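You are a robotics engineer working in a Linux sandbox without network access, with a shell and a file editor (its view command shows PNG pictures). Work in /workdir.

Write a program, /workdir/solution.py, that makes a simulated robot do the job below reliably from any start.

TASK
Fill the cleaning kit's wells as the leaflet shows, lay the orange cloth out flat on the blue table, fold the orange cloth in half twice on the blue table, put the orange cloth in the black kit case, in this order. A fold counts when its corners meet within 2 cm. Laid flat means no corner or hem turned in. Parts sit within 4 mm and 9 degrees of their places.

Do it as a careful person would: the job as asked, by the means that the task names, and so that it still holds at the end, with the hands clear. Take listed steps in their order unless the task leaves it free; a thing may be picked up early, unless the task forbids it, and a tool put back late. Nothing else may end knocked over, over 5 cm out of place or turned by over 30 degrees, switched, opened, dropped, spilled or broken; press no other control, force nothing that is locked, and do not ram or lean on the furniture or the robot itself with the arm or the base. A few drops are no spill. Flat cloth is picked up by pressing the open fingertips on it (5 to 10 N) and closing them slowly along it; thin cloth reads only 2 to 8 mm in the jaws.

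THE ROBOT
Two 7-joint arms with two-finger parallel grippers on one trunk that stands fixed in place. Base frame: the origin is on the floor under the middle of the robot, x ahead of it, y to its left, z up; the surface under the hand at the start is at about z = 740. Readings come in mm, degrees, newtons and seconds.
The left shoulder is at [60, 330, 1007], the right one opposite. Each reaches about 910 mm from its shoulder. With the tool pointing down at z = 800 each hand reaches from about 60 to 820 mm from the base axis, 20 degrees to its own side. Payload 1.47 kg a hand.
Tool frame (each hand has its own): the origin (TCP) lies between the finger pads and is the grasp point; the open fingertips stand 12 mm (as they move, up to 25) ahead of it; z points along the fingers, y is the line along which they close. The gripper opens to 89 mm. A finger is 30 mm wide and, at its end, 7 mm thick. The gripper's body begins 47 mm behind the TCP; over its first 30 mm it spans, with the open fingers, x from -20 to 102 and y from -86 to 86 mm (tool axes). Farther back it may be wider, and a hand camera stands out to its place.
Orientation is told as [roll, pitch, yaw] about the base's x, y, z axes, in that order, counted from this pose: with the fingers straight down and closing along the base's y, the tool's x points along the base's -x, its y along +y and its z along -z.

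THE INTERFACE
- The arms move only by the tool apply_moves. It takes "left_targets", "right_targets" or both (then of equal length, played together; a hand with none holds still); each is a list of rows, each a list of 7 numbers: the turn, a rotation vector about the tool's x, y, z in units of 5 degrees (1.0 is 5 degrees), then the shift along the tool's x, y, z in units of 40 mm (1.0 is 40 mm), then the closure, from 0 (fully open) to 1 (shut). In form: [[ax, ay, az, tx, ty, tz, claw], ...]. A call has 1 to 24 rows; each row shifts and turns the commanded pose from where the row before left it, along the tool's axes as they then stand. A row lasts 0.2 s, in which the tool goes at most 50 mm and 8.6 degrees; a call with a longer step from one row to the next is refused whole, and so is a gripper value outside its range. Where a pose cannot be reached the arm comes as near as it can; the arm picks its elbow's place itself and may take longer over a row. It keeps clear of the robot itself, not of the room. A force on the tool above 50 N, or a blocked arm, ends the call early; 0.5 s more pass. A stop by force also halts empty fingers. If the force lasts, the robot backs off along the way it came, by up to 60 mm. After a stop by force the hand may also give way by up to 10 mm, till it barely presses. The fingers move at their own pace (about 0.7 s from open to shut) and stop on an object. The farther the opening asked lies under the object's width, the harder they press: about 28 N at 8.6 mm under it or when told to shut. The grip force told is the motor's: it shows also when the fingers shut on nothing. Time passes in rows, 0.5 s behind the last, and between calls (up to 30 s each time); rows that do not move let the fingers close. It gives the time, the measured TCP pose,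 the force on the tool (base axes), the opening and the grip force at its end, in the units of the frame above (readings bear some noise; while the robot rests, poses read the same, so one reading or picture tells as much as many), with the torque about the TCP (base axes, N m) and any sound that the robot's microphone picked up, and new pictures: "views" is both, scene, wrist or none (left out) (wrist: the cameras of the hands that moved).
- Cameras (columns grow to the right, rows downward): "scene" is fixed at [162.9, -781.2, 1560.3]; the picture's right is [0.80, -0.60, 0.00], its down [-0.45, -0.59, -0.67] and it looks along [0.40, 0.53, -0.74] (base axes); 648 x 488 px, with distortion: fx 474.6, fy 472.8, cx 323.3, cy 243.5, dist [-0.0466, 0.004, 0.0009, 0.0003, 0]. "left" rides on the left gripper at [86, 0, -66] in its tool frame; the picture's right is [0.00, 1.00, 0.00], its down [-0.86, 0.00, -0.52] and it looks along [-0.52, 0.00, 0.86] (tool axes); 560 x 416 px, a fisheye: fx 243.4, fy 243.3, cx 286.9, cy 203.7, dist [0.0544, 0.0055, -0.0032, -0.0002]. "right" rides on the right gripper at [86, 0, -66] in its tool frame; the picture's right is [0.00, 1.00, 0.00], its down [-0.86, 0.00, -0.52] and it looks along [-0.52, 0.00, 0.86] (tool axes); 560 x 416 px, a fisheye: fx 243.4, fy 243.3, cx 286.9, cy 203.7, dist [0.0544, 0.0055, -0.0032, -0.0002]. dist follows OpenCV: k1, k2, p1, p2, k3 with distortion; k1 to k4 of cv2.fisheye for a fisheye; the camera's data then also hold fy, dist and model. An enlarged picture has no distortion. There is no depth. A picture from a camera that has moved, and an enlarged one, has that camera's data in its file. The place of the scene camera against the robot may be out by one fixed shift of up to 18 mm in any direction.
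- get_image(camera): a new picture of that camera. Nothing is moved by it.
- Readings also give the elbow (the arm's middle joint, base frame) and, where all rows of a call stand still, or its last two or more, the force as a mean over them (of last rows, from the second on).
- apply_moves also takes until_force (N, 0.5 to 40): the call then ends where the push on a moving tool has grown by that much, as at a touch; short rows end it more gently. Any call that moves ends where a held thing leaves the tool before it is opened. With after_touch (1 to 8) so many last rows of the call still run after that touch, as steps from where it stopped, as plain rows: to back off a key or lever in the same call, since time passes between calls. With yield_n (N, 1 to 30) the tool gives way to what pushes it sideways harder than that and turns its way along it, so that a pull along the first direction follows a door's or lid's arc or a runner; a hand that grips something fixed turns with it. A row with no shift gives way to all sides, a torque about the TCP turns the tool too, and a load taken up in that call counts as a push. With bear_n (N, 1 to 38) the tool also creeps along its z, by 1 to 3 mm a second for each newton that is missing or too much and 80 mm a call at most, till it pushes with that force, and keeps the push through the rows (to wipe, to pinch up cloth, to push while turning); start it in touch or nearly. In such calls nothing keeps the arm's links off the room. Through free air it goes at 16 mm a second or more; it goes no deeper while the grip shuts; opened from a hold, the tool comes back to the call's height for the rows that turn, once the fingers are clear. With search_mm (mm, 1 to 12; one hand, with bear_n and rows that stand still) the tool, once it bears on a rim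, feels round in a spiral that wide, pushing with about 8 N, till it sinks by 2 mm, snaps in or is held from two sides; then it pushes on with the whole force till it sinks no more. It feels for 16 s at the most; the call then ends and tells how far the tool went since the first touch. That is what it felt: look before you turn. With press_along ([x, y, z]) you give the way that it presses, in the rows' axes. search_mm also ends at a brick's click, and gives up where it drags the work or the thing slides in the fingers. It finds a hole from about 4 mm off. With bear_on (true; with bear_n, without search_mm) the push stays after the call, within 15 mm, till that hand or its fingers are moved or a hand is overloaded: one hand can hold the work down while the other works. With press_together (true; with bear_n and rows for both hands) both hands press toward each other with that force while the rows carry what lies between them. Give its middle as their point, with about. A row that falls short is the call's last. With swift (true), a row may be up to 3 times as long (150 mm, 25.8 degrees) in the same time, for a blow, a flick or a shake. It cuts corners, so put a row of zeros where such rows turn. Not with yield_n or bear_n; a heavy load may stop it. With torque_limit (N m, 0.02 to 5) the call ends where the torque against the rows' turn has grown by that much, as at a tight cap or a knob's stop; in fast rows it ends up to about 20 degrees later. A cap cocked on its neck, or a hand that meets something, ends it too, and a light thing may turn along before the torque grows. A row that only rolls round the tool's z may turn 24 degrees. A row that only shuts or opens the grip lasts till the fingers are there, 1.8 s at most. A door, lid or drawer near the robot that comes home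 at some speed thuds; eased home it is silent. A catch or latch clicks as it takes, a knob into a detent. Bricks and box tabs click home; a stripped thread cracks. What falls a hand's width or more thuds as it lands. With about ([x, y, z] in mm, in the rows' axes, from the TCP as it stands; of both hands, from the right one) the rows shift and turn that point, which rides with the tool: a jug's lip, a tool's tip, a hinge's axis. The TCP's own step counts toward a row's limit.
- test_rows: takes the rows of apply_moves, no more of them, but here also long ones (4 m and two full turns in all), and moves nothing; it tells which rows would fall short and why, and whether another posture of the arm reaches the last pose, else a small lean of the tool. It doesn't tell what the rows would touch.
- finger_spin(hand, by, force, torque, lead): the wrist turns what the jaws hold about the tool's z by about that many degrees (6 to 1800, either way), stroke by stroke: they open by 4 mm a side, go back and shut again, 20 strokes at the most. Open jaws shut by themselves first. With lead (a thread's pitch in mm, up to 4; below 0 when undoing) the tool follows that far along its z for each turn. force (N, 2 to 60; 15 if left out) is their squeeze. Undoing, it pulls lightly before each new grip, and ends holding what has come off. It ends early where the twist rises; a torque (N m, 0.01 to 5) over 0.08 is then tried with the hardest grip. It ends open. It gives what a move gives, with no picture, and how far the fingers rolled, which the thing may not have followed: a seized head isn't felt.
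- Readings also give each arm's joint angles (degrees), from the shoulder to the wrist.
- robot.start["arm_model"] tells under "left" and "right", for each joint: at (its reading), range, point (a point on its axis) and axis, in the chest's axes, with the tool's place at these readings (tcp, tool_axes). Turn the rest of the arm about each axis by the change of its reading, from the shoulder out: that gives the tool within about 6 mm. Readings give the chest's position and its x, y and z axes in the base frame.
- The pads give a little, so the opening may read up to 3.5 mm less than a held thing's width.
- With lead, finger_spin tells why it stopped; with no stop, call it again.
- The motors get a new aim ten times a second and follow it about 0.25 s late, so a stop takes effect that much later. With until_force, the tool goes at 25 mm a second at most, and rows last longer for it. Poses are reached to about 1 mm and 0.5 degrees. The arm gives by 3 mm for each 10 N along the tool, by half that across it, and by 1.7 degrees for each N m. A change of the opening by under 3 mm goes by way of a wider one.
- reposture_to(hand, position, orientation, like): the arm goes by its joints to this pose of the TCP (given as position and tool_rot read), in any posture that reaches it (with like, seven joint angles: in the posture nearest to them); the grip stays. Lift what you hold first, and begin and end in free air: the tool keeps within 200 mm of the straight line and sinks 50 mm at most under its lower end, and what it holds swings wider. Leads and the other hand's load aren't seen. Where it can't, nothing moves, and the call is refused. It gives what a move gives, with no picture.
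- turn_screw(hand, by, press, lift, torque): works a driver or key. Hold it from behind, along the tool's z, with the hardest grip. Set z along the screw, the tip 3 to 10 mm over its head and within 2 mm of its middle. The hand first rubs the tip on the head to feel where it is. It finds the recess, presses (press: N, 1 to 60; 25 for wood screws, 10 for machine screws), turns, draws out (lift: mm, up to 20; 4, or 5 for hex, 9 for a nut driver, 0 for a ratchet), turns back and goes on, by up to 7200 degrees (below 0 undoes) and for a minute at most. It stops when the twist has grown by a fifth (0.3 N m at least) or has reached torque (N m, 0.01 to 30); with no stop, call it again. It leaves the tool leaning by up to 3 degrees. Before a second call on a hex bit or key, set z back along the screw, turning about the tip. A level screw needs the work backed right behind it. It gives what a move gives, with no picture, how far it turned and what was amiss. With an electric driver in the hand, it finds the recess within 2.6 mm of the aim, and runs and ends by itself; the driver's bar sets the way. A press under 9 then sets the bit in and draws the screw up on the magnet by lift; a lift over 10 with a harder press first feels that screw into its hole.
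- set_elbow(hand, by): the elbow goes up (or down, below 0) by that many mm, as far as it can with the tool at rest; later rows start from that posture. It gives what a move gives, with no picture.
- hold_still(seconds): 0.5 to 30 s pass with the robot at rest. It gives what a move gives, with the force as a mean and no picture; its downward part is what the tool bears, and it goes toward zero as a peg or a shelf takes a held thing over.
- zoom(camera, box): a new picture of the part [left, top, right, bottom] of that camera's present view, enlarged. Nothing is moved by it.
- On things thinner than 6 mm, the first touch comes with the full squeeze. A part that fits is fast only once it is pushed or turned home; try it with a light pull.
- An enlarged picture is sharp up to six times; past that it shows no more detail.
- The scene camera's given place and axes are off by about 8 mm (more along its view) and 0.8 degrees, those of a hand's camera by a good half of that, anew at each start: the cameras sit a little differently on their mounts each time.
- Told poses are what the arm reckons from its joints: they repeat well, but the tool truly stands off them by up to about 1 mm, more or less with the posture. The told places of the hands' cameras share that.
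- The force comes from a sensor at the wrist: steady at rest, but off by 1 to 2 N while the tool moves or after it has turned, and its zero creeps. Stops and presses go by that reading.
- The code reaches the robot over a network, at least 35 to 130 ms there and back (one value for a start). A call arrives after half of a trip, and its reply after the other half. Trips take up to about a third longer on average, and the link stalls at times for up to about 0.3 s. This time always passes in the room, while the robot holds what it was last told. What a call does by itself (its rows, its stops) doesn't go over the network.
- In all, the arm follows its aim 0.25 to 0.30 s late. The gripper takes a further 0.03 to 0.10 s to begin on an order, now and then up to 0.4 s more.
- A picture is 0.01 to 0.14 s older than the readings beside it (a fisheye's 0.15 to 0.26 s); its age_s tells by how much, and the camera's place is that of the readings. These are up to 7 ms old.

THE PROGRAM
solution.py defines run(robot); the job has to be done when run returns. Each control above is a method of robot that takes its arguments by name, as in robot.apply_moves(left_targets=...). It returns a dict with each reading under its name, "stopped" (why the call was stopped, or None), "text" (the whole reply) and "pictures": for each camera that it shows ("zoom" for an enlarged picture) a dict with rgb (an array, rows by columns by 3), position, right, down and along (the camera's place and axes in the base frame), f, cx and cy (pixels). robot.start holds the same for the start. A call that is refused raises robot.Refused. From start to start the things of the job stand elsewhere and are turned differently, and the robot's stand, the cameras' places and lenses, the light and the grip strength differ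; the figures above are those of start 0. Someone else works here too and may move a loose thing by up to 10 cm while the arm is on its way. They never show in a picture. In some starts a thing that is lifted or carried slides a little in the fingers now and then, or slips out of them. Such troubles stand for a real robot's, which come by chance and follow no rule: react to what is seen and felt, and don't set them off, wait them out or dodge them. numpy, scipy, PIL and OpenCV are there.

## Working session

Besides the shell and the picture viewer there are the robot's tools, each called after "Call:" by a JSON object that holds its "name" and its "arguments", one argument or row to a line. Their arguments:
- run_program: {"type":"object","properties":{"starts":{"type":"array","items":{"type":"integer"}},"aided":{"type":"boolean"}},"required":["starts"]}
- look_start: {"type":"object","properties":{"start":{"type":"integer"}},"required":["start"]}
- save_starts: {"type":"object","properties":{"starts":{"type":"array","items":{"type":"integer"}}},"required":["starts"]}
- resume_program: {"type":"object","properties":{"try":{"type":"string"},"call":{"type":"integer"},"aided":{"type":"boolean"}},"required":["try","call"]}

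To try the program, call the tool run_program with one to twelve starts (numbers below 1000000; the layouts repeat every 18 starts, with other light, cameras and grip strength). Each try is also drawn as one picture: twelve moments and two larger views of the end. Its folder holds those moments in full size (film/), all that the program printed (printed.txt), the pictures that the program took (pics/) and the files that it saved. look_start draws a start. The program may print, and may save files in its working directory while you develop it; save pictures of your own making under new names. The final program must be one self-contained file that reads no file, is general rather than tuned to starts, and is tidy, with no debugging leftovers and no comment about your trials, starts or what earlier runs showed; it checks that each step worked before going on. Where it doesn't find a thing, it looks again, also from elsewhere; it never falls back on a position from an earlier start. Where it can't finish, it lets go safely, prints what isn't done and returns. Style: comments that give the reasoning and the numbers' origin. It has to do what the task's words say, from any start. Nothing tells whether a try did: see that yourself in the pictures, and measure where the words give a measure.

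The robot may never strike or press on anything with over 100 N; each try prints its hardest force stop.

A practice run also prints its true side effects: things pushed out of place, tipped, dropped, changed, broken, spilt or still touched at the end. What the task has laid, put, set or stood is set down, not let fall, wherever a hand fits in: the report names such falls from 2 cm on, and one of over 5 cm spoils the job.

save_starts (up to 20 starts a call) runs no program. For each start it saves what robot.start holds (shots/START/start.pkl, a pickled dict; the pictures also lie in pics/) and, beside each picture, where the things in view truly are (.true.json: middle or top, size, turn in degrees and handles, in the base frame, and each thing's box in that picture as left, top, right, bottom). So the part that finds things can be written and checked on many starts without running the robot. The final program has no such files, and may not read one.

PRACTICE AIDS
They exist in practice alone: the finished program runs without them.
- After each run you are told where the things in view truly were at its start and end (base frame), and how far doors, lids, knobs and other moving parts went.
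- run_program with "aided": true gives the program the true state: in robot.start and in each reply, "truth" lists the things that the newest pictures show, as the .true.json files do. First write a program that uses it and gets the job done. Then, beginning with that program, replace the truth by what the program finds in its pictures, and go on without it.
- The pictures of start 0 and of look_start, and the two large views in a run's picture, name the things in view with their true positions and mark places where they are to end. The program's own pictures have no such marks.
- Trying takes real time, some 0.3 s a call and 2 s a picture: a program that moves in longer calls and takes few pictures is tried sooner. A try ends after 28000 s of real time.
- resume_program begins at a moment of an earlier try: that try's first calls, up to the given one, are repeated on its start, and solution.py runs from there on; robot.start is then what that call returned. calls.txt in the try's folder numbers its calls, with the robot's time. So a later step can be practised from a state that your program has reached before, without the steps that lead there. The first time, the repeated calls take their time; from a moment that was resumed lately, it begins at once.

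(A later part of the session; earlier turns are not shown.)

```bash
cd /workdir; cat src/p3_kit.py
```

```text
# --------------------------------------------------------------------------------- kit

# The kit's sizes were triangulated from wrist pictures. The case's frame has its origin in
# the middle of the case and its first axis pointing from the tray to the wells.
CASE_HALF = np.array([140.0, 102.0])
TRAY_MIDDLE, TRAY_HALF = np.array([-36.0, 0.0]), 97.0
INSERT_MIDDLE, INSERT_HALF = np.array([100.5, 0.0]), np.array([38.0, 100.0])
FLOOR_Z, INSERT_Z, RIM_Z = TABLE_Z + 4, TABLE_Z + 28, TABLE_Z + 30

Part = namedtuple('Part', [
    'name', 'round', 'half', 'height',  # half is that of its footprint
    'grip',  # the TCP's height over its foot, which keeps the fingertips above the insert
    'well',  # in the case's frame
    'mark', 'mark_area',  # the colour that tells it from afar, and that patch's least and greatest area
    'mark_height',  # which the mark stays under in the well, but not when standing on the insert
    'body', 'top', 'top_area', 'top_rgb'])  # the colours of its body and of the patch on its top
PARTS = (  # in the leaflet's order
    Part('solvent bottle', True, (17, 17), 87, 61, (102, 62), 'cap blue', (70, 600), 100,
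         'white', 'blue', 250, (30, 60, 180)),
    Part('swab tube', True, (11.5, 11.5), 82, 63, (102, 2), 'amber', (110, 1900), 70,
         'amber', 'dark', 410, (25, 25, 30)),
    Part('reel cleaner', False, (28, 14), 72, 62, (102, -60), 'green', (800, 6000), 70,
         'green', 'white', 270, (160, 160, 160)),
)


def outline(middle, half, is_round=False):
    """Points some 4 mm apart round a circle or rectangle, and the outward normals there."""
    if is_round:
        normals = direction(np.arange(0, 360, 12))
        return middle + normals * half[0], normals
    points, normals = [], []
    for normal in direction(np.arange(0, 360, 90)):
        length = abs(left_of(normal)) @ half - 4
        for along in np.arange(-length, length + 1, 4):
            points.append(middle + normal * half + along * left_of(normal))
            normals.append(normal)
    return np.array(points), np.array(normals)


class Case(namedtuple('Case', 'xy yaw')):
    def point(self, local):
        return self.xy + turned(local, self.yaw)

    def distance(self, points):
        """How far the points lie outside the case."""
        return norm(np.maximum(abs(turned(points - self.xy, -self.yaw)) - CASE_HALF, 0))

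    def on_insert(self, points, margin=0.0):
        return np.all(abs(turned(points - self.xy, -self.yaw) - INSERT_MIDDLE) < INSERT_HALF + margin, -1)

    def fitted(self, pics, reach, only=None):
        """Fit the pale insert's edges, or with the yaw kept the rim of one part's well only."""
        rims = [outline(np.array(p.well), np.add(p.half, 0.6), p.round) for p in ([only] if only else PARTS)]
        edges = [(p, -n) for p, n in rims] + ([] if only else [outline(INSERT_MIDDLE, INSERT_HALF)])
        local, darkward = (np.concatenate(e) for e in zip(*edges))
        case = self
        for span in (reach, reach / 2, 2.5):
            steps = np.arange(-span, span, 0.25)
            points, normals = case.point(local), turned(darkward, case.yaw)
            lines = at(points[:, None] + steps[:, None] * normals[:, None], INSERT_Z)
            pale = np.concatenate([map_coordinates(pic['rgb'].min(2).astype(float),
                                                   project(pic, lines).T[::-1], order=1, mode='nearest').T
                                   for pic in pics])
            drop = -gaussian_filter1d(pale, 2, order=1) / 0.25
            clear = drop.max(1) > 10  # grey levels per mm; the grain makes less than half of that
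            if clear.mean() < 0.3:
                return None
            lever = np.radians(np.sum(left_of(points - case.xy) * normals, 1)) * (only is None)
            effect = np.tile(np.column_stack([normals, lever]), (len(pics), 1))[clear]
            found = steps[drop.argmax(1)][clear]
            change = robust_fit(lambda c: np.append(effect @ c - found, 0.01 * c), np.zeros(3))
            case = Case(case.xy + change[:2], case.yaw + change[2])
        return case if np.sum(abs(effect @ change - found) < 1.5) > 0.35 * len(clear) else None


def find_case(pics, centre):
    """Match a dark tray beside a pale insert, with table all round, at every place and yaw."""
    grid = Grid(centre, 400, 4.0)
    seen = np.maximum(sum(grid.seen(pic, INSERT_Z).astype(np.float32) for pic in pics), 1)
    shares = [sum(grid.share(pic, colour, INSERT_Z) for pic in pics) / seen
              for colour in ('dark', 'white', 'table')]
    best, case = 0.2, None
    for yaw in range(0, 360, 5):
        local = turned(Grid((0, 0), 200, grid.cell).xy, -yaw)
        outside = np.max(abs(local) - CASE_HALF, -1)
        zones = (np.all(abs(local - TRAY_MIDDLE) < TRAY_HALF, -1),
                 np.all(abs(local - INSERT_MIDDLE) < INSERT_HALF, -1), (outside > 4) & (outside < 24))
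        score = np.prod([cv2.filter2D(share, -1, zone / zone.sum(), borderType=cv2.BORDER_CONSTANT)
                         for share, zone in zip(shares, zones)], 0)
        if score.max() > best:
            best, case = score.max(), Case(grid.xy.reshape(-1, 2)[score.argmax()], yaw)
    return case and case.fitted(pics, 14)


def find_mark(pics, part):
    """Triangulate the part's mark. The drawings on the leaflet are too small to pass for it."""
    sightings = []
    for number, pic in enumerate(pics):
        mask = cv2.morphologyEx(coloured(pic['rgb'], part.mark).astype(np.uint8), cv2.MORPH_OPEN, disc(1))
        _, _, stats, middles = cv2.connectedComponentsWithStats(cv2.morphologyEx(mask, cv2.MORPH_CLOSE, disc(5)))
        for label in np.argsort(-stats[1:, cv2.CC_STAT_AREA])[:6] + 1:
            way = rays(pic, middles[label])
            solid_angle = stats[label, cv2.CC_STAT_AREA] * (way @ pic['along']) ** 3 / pic['f'] ** 2
            sightings.append((number, pic['position'], np.eye(3) - np.outer(way, way), solid_angle))
    best, mark = 0.0, None
    for group in (*combinations(sightings, 2), *combinations(sightings, 3)):
        numbers, origins, across, solid_angles = (np.array(column) for column in zip(*group))
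        if len(set(numbers)) < len(group):
            continue
        point = np.linalg.lstsq(across.sum(0), np.einsum('nij,nj->i', across, origins), rcond=None)[0]
        miss = norm(np.einsum('nij,nj->ni', across, point - origins)).max()
        areas = solid_angles * norm(point - origins) ** 2
        fits = (miss < 10 and -5 < point[2] - TABLE_Z < 125 and areas.min() > 0.2 * part.mark_area[0]
                and part.mark_area[0] < areas.max() < part.mark_area[1])
        score = np.sqrt(areas).sum() * (1 - miss / 30)
        if fits and score > best:
            best, mark = score, point
    return mark


def patch_near(grid, mask, xy, area):
    """The middle, heading and width of the nearest patch of about that area, if there is one."""
    count, labels, stats, _ = cv2.connectedComponentsWithStats(mask.astype(np.uint8))
    patches = [grid.xy[labels == label] for label in range(1, count)
               if 0.55 < stats[label, cv2.CC_STAT_AREA] * grid.cell ** 2 / area < 2.2]
    if not patches:
        return None
    points = min(patches, key=lambda p: norm(p.mean(0) - xy))
    spreads, ways = np.linalg.eigh(np.cov(points.T))
    return points.mean(0), heading(ways[:, 1]), np.sqrt(12 * spreads[0])


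class Table:
    """Where the table top is free: places that some picture shows bare or under the cloth."""

    def __init__(self, pics):
        self.grid = Grid((550, 50), 640, 4.0)
        self.free = np.zeros(self.grid.xy.shape[:2], bool)
        self.add(pics)

    def add(self, pics):
        for pic in pics:
            self.free |= self.grid.share(pic, 'table') + self.grid.share(pic, 'orange') > 0.5

    def clearance(self, case):
        """A map of the distance to the table's edge and the leaflet; case and parts don't count."""
        free = (self.free | (case.distance(self.grid.xy) < 20)).astype(np.uint8)
        free = cv2.morphologyEx(cv2.medianBlur(free, 5), cv2.MORPH_CLOSE, disc(10))
        return cv2.distanceTransform(free, cv2.DIST_L2, 5) * self.grid.cell


class Kit:
    """Stands the three parts in their wells with the right hand."""
    HAND = 'right'
    CARRY_Z = TABLE_Z + 118  # a part's foot clears the seated bottle even after sliding 25 in the fingers
    SEARCH = np.array([(560, -180), (520, -360), (560, 20), (660, -220)], float)  # covers its reach

    def __init__(self, arms, eyes, table):
        self.arms, self.eyes, self.table = arms, eyes, table
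        self.case, self.marks = None, {}

    def survey(self):
        """Find the case and the parts afresh, since any of them may have been moved."""
        pics, case, self.marks = [], None, {}
        for centre in self.SEARCH:
            pics = pics[-2:] + self.eyes.views(self.HAND, centre, 330)
            self.table.add(pics[-3:])
            case = case or find_case(pics[-3:], centre)
            for part in PARTS:
                mark = None if part in self.marks else find_mark(pics, part)
                if mark is not None:
                    self.marks[part] = mark
            if case and len(self.marks) == len(PARTS):
                break
        if not case:
            raise Setback('the kit case is not to be seen')
        self.case = case

    def seated(self, part):
        mark = self.marks.get(part)
        return (mark is not None and norm(mark[:2] - self.case.point(part.well)) < 13
                and mark[2] < TABLE_Z + part.mark_height)

    def fill(self):
        self.arms.park(OTHER[self.HAND])
        for _ in range(12):
            self.survey()
            missing = [part for part in PARTS if not self.seated(part)]
            found = [part for part in missing if part in self.marks]
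            if not found:
                break
            try:
                self.insert(found[0], *self.pick(found[0]))
            except Setback as setback:
                print(f'{found[0].name}: {setback}')
                with suppress(Setback):  # it may slip on the way back too
                    self.put_back(found[0])
        if missing:
            raise Setback('not in its well: ' + ', '.join(part.name for part in missing))

    def top(self, part, xy):
        """The patch on top of the standing part, as the camera sees it from where it is."""
        z = self.foot(xy) + part.height
        pic, grid = self.eyes.shot(self.HAND, square(xy, 45, z)), Grid(xy, 45, 0.3)
        mask = cv2.morphologyEx(grid.share(pic, part.top, z), cv2.MORPH_OPEN, disc(8)) > 0.5
        return patch_near(grid, mask, xy, part.top_area)

    def flank(self, part, xy):
        """The body of a part that has fallen over; the closing bridges its label."""
        z = self.foot(xy) + part.half[1]
        pic, grid = self.eyes.shot(self.HAND, square(xy, 95, z)), Grid(xy, 95)
        mask = grid.share(pic, part.body, z) * ~self.case.on_insert(grid.xy, 8)
        mask = cv2.morphologyEx(cv2.morphologyEx(mask, cv2.MORPH_OPEN, disc(2)), cv2.MORPH_CLOSE, disc(14))
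        return patch_near(grid, mask > 0.5, xy, 65 * sum(part.half))

    def stand_up(self, part, xy, axis, seen_width):
        """Take a part that has fallen over across its body and stand it in the empty tray."""
        arms, hand = self.arms, self.HAND
        width = min(2 * np.array(part.half), key=lambda w: abs(w - seen_width))
        floor = self.foot(xy) - TABLE_Z

        def facing(way):
            middle = mid_yaw(hand, xy)
            return middle + np.clip(wrap(heading(way) - middle), -165, 165)

        def unlike_top(way):
            with suppress(Setback):
                arms.travel({hand: self.eyes.over(hand, xy + 150 * way, 225, facing(-way), tilt=0)})
            z = TABLE_Z + floor + sum(part.half) - width / 2
            rgb = Grid(xy + 40 * way, 10).draw(self.eyes.shot(hand, square(xy, 60, z)), z)
            return np.percentile(norm(rgb - np.array(part.top_rgb)), 10)

        footward = -min((direction(axis), -direction(axis)), key=unlike_top)
        # The camera has to be on the top's side. Where it has no room, the part is first laid in the tray as it is.
        sense = max((1, -1), key=lambda s: self.room(part, xy, facing(s * footward), width + 16, 130))
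        # The camera lets the hand lean 15 toward the top here, which leaves 75 for setting down.
        # The body's middle is 35 from the foot, so the fingers hold it at a height of 47.
        grip = by_tips(hand, xy - 12 * footward, floor + 7, facing(sense * footward), 15 * (sense > 0) * footward, width)
        arms.travel({hand: grip + [0, 0, 60, 0, 0, 0]}, gaps={hand: width + 16})
        arms.move({hand: grip}, step=10, until_force=6)
        self.close_on(width)
        lean, tray = grip[4:] @ footward, self.case.point(TRAY_MIDDLE)
        pitch, heights = (min(90 - lean, 80), (170, 68, 40)) if sense > 0 else (lean, (170, 35, 5))
        down = [by_tips(hand, tray, height, 120, -pitch * direction(120), width) for height in heights]
        arms.move({hand: [arms.shifted(hand, z=130), by_tips(hand, tray, 170, 120), *down[:2]]}, step=25)
        arms.feel({hand: down[2]}, step=3, until_force=3)
        arms.grip({hand: width + 22}, rows=4)
        arms.move({hand: arms.shifted(hand, z=120)}, step=20)
        arms.move({hand: by_tips(hand, tray, 200, 120)})

    def close_on(self, width):
        self.arms.grip({self.HAND: 0})
        if abs(self.arms.gap(self.HAND) - width + 1) > 5:
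            self.arms.grip({self.HAND: width + 18})
            raise Setback('the fingers did not close on it')

    def still_there(self, part, xy):
        """Whether the part's colour shows where it should, and hardly anywhere else near by."""
        levels = (self.foot(xy), self.foot(xy) + part.height)
        pic = self.eyes.shot(self.HAND, np.vstack([square(xy, 45, z) for z in levels]))
        ring = outline(xy, [norm(part.half)], True)[0]
        hull = cv2.convexHull(project(pic, np.vstack([at(ring, z) for z in levels])).astype(np.int32))
        mask = coloured(pic['rgb'], part.mark)
        inside = cv2.fillConvexPoly(np.zeros(mask.shape, np.uint8), hull, 1) & mask
        return inside.mean() > max(0.003, 0.7 * mask.mean())

    def foot(self, xy):
        """The height of what a part at xy stands on."""
        if self.case.distance(xy) > 0:
            return TABLE_Z
        return INSERT_Z if self.case.on_insert(xy) else FLOOR_Z

    def room(self, part, xy, yaw, gap, camera=102):
        """How much room the hand has there, counted up to 20 mm."""
        # In the hand's own plan: the knuckles stand 30 outside the pads, the camera 102 to one side.
        knuckles = xy + turned(outline(np.zeros(2), np.array([15, gap / 2 + 30]))[0], yaw)
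        body = xy + turned([(-camera, 20), (-camera, -20), (45, 0)], yaw)
        room = self.table.grid.read(self.table.clearance(self.case), np.vstack([knuckles, body])).min()
        for other, mark in self.marks.items():
            if other != part:
                room = min(room, norm(knuckles - mark[:2]).min() - other.half[0])
        return min(room, 20.0)

    def locate(self, part):
        """Where the part stands, and the heading of its long side."""
        arms, hand = self.arms, self.HAND
        xy = self.marks[part][:2]
        for _ in range(3):  # from straight above, an error of height doesn't shift the top
            arms.travel({hand: self.eyes.over(hand, xy, self.foot(xy) - TABLE_Z + 225, tilt=0)})
            top = self.top(part, xy)
            if not top:
                break
            if norm(top[0] - xy) < 6:
                return top[:2]
            xy = top[0]
        flank = self.flank(part, xy)
        if flank:
            self.stand_up(part, *flank)
            raise Setback('it had fallen over')
        if part.top != 'dark' or self.foot(xy) != FLOOR_Z:
            raise Setback('it is no longer where it was seen')
        for yaw in (180, 90):  # a dark cap doesn't show in the tray, so the fingers make up the survey's error of 8
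            arms.travel({hand: pose(at(xy, FLOOR_Z + part.height + 38), yaw)}, gaps={hand: 2 * part.half[0] + 26})
            arms.move({hand: pose(at(xy, FLOOR_Z + part.grip - 15), yaw)}, step=10, until_force=6)
            arms.grip({hand: 2 * part.half[0] - 3}, rows=8)
            self.let_go()
        return xy, 0.0

    def pick(self, part):
        """Lift the part. Gives the hand's yaw against the part's long side, and its pitch."""
        arms, hand = self.arms, self.HAND
        xy, long_side = self.locate(part)
        foot = self.foot(xy)
        # Each grip is a yaw and the width that it closes on; the jaws open 9 mm wider a side.
        if part.round:
            grips = [(yaw, 2 * part.half[0]) for yaw in range(75, 286, 15)]
        else:
            grips = [(180 + wrap(long_side + turn, 180), 2 * half) for turn, half in zip((90, 0), part.half)]
        yaw, width = max(grips, key=lambda g: self.room(part, xy, g[0], g[1] + 18) - abs(g[0] - 180) / 40 - g[1] / 8)
        arms.travel({hand: pose(at(xy, foot + part.height + 38), yaw)}, gaps={hand: width + 18})
        if not self.still_there(part, xy):
            raise Setback('it was moved')
        arms.move({hand: pose(at(xy, foot + part.grip), yaw)}, step=10, until_force=6)
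        self.close_on(width)
        pitch = arms.pose(hand)[4:] @ direction(yaw)  # far out the hand leans; the pads undo only the sideways part
        arms.move({hand: arms.shifted(hand, z=self.CARRY_Z - foot)}, step=25)
        return yaw - long_side, pitch

    def insert(self, part, twist, pitch):
        arms, hand = self.arms, self.HAND

        def yaw():
            return 180.0 if part.round else 180 + wrap(self.case.yaw + twist + 45, 180) - 45

        for _ in range(3):
            well = self.case.point(part.well)
            above = self.eyes.over(hand, well, 0, yaw(), tilt=0)
            above[2] = self.CARRY_Z + part.grip
            arms.move({hand: above}, step=22)
            pic = self.eyes.shot(hand, square(well, 110, INSERT_Z))
            case = self.case.fitted([pic], 10)
            case = case and case.fitted([pic], 3, only=part)
            if not case:
                raise Setback('the case is no longer where it was seen')
            self.case = case
            if norm(case.point(part.well) - well) < 6:
                break
        high, low, home = (pose(at(self.case.point(part.well), z + part.grip), yaw(), pitch * direction(yaw()))
                           for z in (self.CARRY_Z, INSERT_Z + 30, FLOOR_Z - 12))
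        arms.move({hand: [high, low]}, step=25)
        creep = np.clip(arms.force(hand)[2], -3, 3)
        arms.feel({hand: home}, step=3, until_force=4)
        inside = max(INSERT_Z + part.grip - 5, arms.tcp(hand)[2] - 10)  # it may have slid down in the fingers
        arms.grip({hand: 0}, rows=12, bear_n=7 + creep)
        if arms.force(hand)[2] < 4 + creep:  # it has only now slipped off the rim
            arms.feel({hand: arms.shifted(hand, z=home[2] - arms.tcp(hand)[2])}, step=3, until_force=5)
        if arms.tcp(hand)[2] > inside:
            felt = arms.grip({hand: 0}, rows=4, bear_n=8, search_mm=5)
            if arms.tcp(hand)[2] > inside and 'held from two sides' not in (felt or ''):
                raise Setback('it did not go into its well')
        self.let_go()

    def let_go(self):
        self.arms.grip({self.HAND: self.arms.gap(self.HAND) + 14})
        self.arms.move({self.HAND: self.arms.shifted(self.HAND, z=70)}, step=20)

    def put_back(self, part):
        """After a setback, stand what the hand still holds where it came from."""
        arms, hand = self.arms, self.HAND
        if arms.opening[hand] < 1 and arms.gap(hand) > 10:
            xy, yaw = self.marks[part][:2], arms.pose(hand)[3]
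            z = self.foot(xy) + part.grip
            arms.travel({hand: pose(at(xy, z + 25), yaw)}, height=self.CARRY_Z + part.grip, step=30)
            arms.feel({hand: pose(at(xy, z - 10), yaw)}, step=3, until_force=4)
            self.let_go()
```

```bash
cd /workdir; dev/F3 fold_once '057/*' | cut -c1-220; dev/F3 fold_again '057/*' | cut -c1-220; cd dev; python3 t20.py 057
```

```text
057/207 |  3,-24 |  8,-20, 20 |-10,-20, 20 |  4,  3, -4 |  7,-10 |  1,-26 | -2,-28 |  1, -1 |  2,  2 |  0
057/217 | 10,-24 |  9,-22, 22 |-10,-22, 20 |-15, 15, -1 | 18,-15 | -7,-22 |  3,-26 |  0,  1 |-10,  3 |  2
057/217 |  8,-18 | 17,-22, 22 |-17,-22, 20 |  3,  0, -3 | 12, -8 | -2,-30 |  7,-26 |  1,  0 |-10, -3 |  7
057/219 |  3,-24 | 10,-22, 22 |-10,-22, 20 |  4,  5, -3 |  8,-11 |  2,-28 |  1,-28 |  0,  0 |  1,  0 | -1
057/220 |  4,-26 | 12,-20, 22 |-12,-22, 22 |  4,  3, -4 | 10,-10 |  2,-28 |  1,-28 |  0,  0 |  1,  0 |  1
057/220 |  4,-24 | 12,-20, 22 |-12,-22, 22 |  0,  3, -5 | 10,-11 | -2,-30 |  1,-28 |  0,  0 | -3, -2 |  3
057/221 |  3,-26 |  6,-20, 20 | -6,-20, 20 |  1,  4,  1 |  9,-11 |  4,-28 |  2,-32 |  0,  0 |  2,  4 |  0
057/222 |  4,-26 |  9,-22, 22 |-11,-24, 22 |  3,  2,  0 | 12,-13 |  4,-34 |  5,-32 |  0,  0 | -1, -3 | -2
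057/223 |  4,-26 |  9,-20, 18 | -8,-20, 18 |  3,  4, -1 | 10,-11 |  5,-28 |  8,-30 |  0,  0 | -3,  2 |  1
057/223 |  3,-24 |  9,-20, 20 | -9,-20, 20 | -2,  4, -3 | 10, -9 | -1,-26 |  6,-22 |  1, -1 | -8, -2 |  2
057/223 | 11,-28 | 13,-22, 22 |-13,-24, 22 | -4,  0,  1 | 15, -9 | -2,-32 |  3,-30 |  0,  0 | -5, -3 |  1
057/224 |  2,-28 |  9,-24, 24 |-10,-24, 24 | -3,  2, -5 | 14,-11 |  1,-34 |  5,-32 |  0,  0 | -4, -1 |  2
057/226 |  1,-24 |  5,-20, 20 | -6,-20, 20 |  2,  3,  0 |  6,-11 |  2,-28 |  2,-28 |  0,  0 |  0, -1 |  0
057/230 |  0,-28 |  2,-20, 20 | -4,-20, 20 |  3,  2, -2 |  8,-10 |  7,-28 |  3,-30 |  0,  0 |  4,  3 |  5
057/232 |  0,-24 |  3,-20, 18 | -5,-20, 20 |  5,  4, -3 |  6,-11 |  6,-26 |  0,-30 |  0,  0 |  6,  4 |  6
057/233 |  3,-26 |  9,-22, 22 |-10,-24, 22 |  5,  4,  0 | 11,-13 |  6,-32 |  6,-32 |  0,  0 |  0, -1 |  2
057/233 |  1,-28 | 10,-24, 24 |-11,-24, 22 | -1, -3,  0 | 12, -9 |  0,-36 | -2,-34 |  0,  0 |  2, -2 |  1
['pre', 'close', 'carry', 'open', 'out', 'land', 'far', 'farmove', 'off', 'wide']
mean [4, -25, 9, -21, 21, -10, -22, 21, 1, 3, -2, 10, -11, 2, -29, 3, -29, 0, 0, -2, 0, 2]
sd   [3.1, 2.3, 3.5, 1.4, 1.5, 3.1, 1.6, 1.4, 4.8, 3.5, 2.0, 3.1, 1.7, 3.5, 3.5, 2.9, 2.7, 0.4, 0.4, 4.5, 2.4, 2.3]
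057/207 |  4,-30 |  8,-22, 22 |-11,-22, 20 | -2, -1,  0 | 14, -8 |  0,-30 |  1,-30 |  0,  0 |  0,  0 |  1
057/217 | 10,-26 | 10,-16, 16 |-13,-13, 13 |  5,  0, -2 |  4, -5 | -4,-18 | -2,-28 |  0,  0 | -2,  9 |  2
057/219 |  3,-31 |  5,-22, 22 | -6,-22, 22 | -8, -1,  0 | 12,-10 | -1,-32 |  6,-28 |  0,  0 | -6, -4 |  4
057/220 |  4,-33 | 10,-22, 26 | -9,-24, 26 | -2,  0, -2 | 12,-12 |  1,-36 |  4,-30 |  0,  0 | -3, -6 |  9
057/220 |  8,-31 |  6,-16, 19 | -7,-17, 19 | -2,  0,  1 | 11,-10 |  2,-26 | -7,-24 |  2, -2 |  6,  0 |  2
057/221 |  4,-30 |  8,-21, 22 | -8,-22, 20 |  0,  4, -1 | 10,-12 |  2,-30 |  8,-26 |  1,  1 | -6, -5 |  2
057/222 |  4,-32 |  4,-21, 21 | -4,-22, 20 | -6,  0,  0 | 12, -9 |  1,-30 |  0,-32 |  0,  0 |  1,  2 |  3
057/223 |  8,-34 |  8,-21, 20 | -8,-21, 20 | -1,  0,  0 |  6, -2 | -2,-22 | -2,-26 |  1,  2 | -1,  2 |  5
057/223 | 10,-30 |  8,-18, 17 | -8,-18, 17 | -8,-12,  0 | 27, -4 | 12,-33 |  6,-24 |  0, -3 |  6, -6 |  9
057/223 |  8,-23 |  8,-15, 15 | -8,-16, 14 |  4, -1, -2 |  3, -4 | -1,-22 | -2,-27 |  0,  0 |  2,  6 |  7
057/224 |  4,-34 |  2,-18, 18 | -2,-18, 18 |  2,  0,  1 |  6, -9 |  6,-26 |  2,-32 |  0,  0 |  3,  6 |  4
057/226 |  2,-29 |  5,-22, 22 | -9,-20, 21 |  2,  1, -1 |  8,-11 |  1,-30 |  3,-28 |  0,  0 | -2, -1 |  1
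057/230 |  8,-33 | 10,-22, 22 |-10,-23, 22 | -1,  0,  0 |  8,-11 | -3,-34 |  2,-26 |  0, -2 | -6, -6 |  5
057/232 |  5,-23 |  6,-14, 14 | -8,-14, 13 |  4, -2,  0 |  6, -6 |  1,-22 |  2,-26 |  0,  0 | -2,  5 |  4
057/233 |  0,-33 |  4,-23, 22 | -4,-24, 22 | -6,  0,  2 | 11,-12 |  2,-36 |  8,-28 |  0,  0 | -6, -8 | 10
057/233 |  2,-36 |  4,-26, 25 | -3,-26, 26 |  4,  0, -1 |  6,-12 |  7,-38 |  6,-28 |  2, -2 | -1, -8 |  7
['pre', 'close', 'carry', 'open', 'out', 'land', 'far', 'farmove', 'off', 'wide']
mean [5, -30, 7, -20, 20, -7, -20, 20, -1, -1, 0, 10, -8, 1, -29, 2, -28, 0, 0, -1, -1, 5]
sd   [3.0, 3.7, 2.5, 3.1, 3.2, 2.8, 3.6, 3.6, 4.0, 3.0, 1.1, 5.4, 3.2, 3.8, 5.7, 4.1, 2.4, 0.7, 1.3, 3.9, 5.3, 2.8]
fold_once 34 rest mean/sd [(1.9, 2.3)]
  offx [] [-2.15] sd 4.27
  offx ['drawn'] [-2.35 -0.24] sd 4.23
  offx ['drawn', 'other'] [-2.18 -0.27  0.24] sd 4.18
  offx ['drawn', 'z'] [-2.63 -0.24 -0.08] sd 4.20
  offy [] [-0.56] sd 2.93
  offy ['diff'] [-0.45 -0.27] sd 2.78
  offy ['ysh'] [-0.51  0.24] sd 2.89
  offy ['relief'] [-0.52  0.16] sd 2.93
  offy ['drawn'] [-0.5   0.07] sd 2.93
  offy ['ysh', 'drawn', 'relief'] [-0.47  0.23  0.02  0.09] sd 2.89
  offy ['z'] [-0.95 -0.12] sd 2.86
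fold_again 16 rest mean/sd [(1.8, 2.3)]
  offx [] [-1.06] sd 3.90
  offx ['drawn'] [-2.41 -0.43] sd 3.36
  offx ['drawn', 'z'] [-2.47 -0.44  0.25] sd 3.24
  offy [] [-0.91] sd 5.32
  offy ['diff'] [-0.47 -3.7 ] sd 5.04
  offy ['ysh'] [-1.04  1.44] sd 5.20
  offy ['relief'] [-0.69 -0.16] sd 5.32
  offy ['drawn'] [-1.38 -0.15] sd 5.28
  offy ['ysh', 'drawn', 'relief'] [ 0.58  2.24  0.07 -1.07] sd 5.15
  offy ['z'] [-0.93  0.34] sd 5.19
```

```bash
cd /workdir; cp -r src src_057; cat dev/ed.py; cat dev/shim.py; awk 'length>120{print FILENAME": "FNR": "length}' src/*.py
```

```text
P1,P2,P3,P4,P5=['/workdir/src/'+x for x in('p1_base.py','p2_eyes.py','p3_kit.py','p4_cloth.py','p5_run.py')]
import re
def sub(f,a,b,n=1):
    s=open(f).read(); assert s.count(a)>=1,(f,a); open(f,'w').write(s.replace(a,b) if n==0 else s.replace(a,b,n))
def fn(f,name,new):
    "replace the def of that name"
    s=open(f).read(); m=re.search(r'^( *)def '+name+r'\(',s,re.M); assert m,name
    ind=len(m.group(1)); e=re.compile(r'\n\n+(?= {0,%d}\S)|\n*\Z'%ind).search(s,m.end())
    open(f,'w').write(s[:m.start()]+new.strip('\n')+s[e.start():] if new else s[:m.start()]+s[e.end():])


# ---- development shim (not part of the final file)
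import os as _os, pickle as _pickle, sys as _sys, time as _time, traceback as _tb, builtins as _bi
_LOG=None; _N=[0]; _TRUTH={}; _CALL=[0]
def _log(*a):
    global _LOG
    _LOG=_LOG or open('log.txt','a'); _bi.print(*a,file=_LOG,flush=True)
def print(*a): _log('PRINT',*a)
def _f(v,n=0): return np.round(np.asarray(v,float),n).tolist() if n else [int(round(x)) for x in np.ravel(v)]
def _keep(name,obj):
    _os.makedirs('my',exist_ok=True); _pickle.dump(obj,open(f'my/{_CALL[0]:03d}_{name}.pkl','wb'))
def _snap(name,rgb):
    _os.makedirs('my',exist_ok=True); cv2.imwrite(f'my/{_CALL[0]:03d}_{name}.jpg',np.ascontiguousarray(rgb[...,::-1]))
class _Spy:
    def __init__(s,r): s._r=r; s.start=r.start; s.Refused=r.Refused
    def __getattr__(s,name):
        fn=getattr(s._r,name)
        def call(**k):
            who='>'.join([f.name for f in _tb.extract_stack()[:-1] if f.filename.endswith('solution.py') and f.name not in('run','play','feel','move','call','wrapped','<module>','<lambda>','go','<listcomp>')][-3:])
            if _CALL[0]>int(open('/workdir/dev/limit').read()): raise RuntimeError('LIMIT')
            try: r=fn(**k)
            except Exception as e: _log('REFUSED',who,name,e); raise
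            _CALL[0]+=1
            t=''
            for x in r.get('truth',[]):
                if 'centre' not in x: continue
                v=(_f(x['own_corners']),x.get('lies_open')) if 'own_corners' in x else (_f(x['centre']),x.get('yaw'),x.get('tilt'))
                old=_TRUTH.get(x['name']); _TRUTH[x['name']]=dict(x,v=v,call=_CALL[0])
                if old and old['v']!=v: t+=f" |{x['name'][:6]} {v}"
            if 'left_position' in r:
                hs=[h for h in HANDS if h+'_targets' in k or k.get('hand')==h]
                o={a:b for a,b in k.items() if a in('until_force','bear_n','search_mm')}
                ex=[l.replace('the force on the tool changed by as much as was asked','touch').split('; the comm')[0][:260] for l in r['text'].split('\n') if l and not l.startswith(('left_','right_','left joints','right joints','chest','clock','truth'))]
                _log(_CALL[0],r['clock'],who,o or '',*[f"{h[0]}{_f(r[h+'_position'])}{_f(r[h+'_tool_rot'])} g{r[h+'_finger_gap']} F{_f(r[h+'_ft_force'])}"+(str(r[h+'_torque']) if 'insert' in who else '')+f" J{_f(r[h+'_joint angles']+[r[h+'_elbow'][2]])}" for h in hs],ex or '',t)
            elif t: _log(_CALL[0],who,t)
            return r
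        return call
def _watch(owner,name,after):
    fn=owner[name] if isinstance(owner,dict) else getattr(owner,name)
    def wrapped(*a,**k):
        r=fn(*a,**k)
        try: after(r,*a,**k)
        except Exception: _log('WATCH',_tb.format_exc())
        return r
    if isinstance(owner,dict): owner[name]=wrapped
    else: setattr(owner,name,wrapped)
_run=run
def run(robot):
    exec(open('/workdir/dev/watch.py').read(),globals())
    try: _run(_Spy(robot))
    except Exception: _log("CRASH",_tb.format_exc()[-700:].replace("\n"," ¦ "))
    _log('END')
src/p3_kit.py: 241: 121
```

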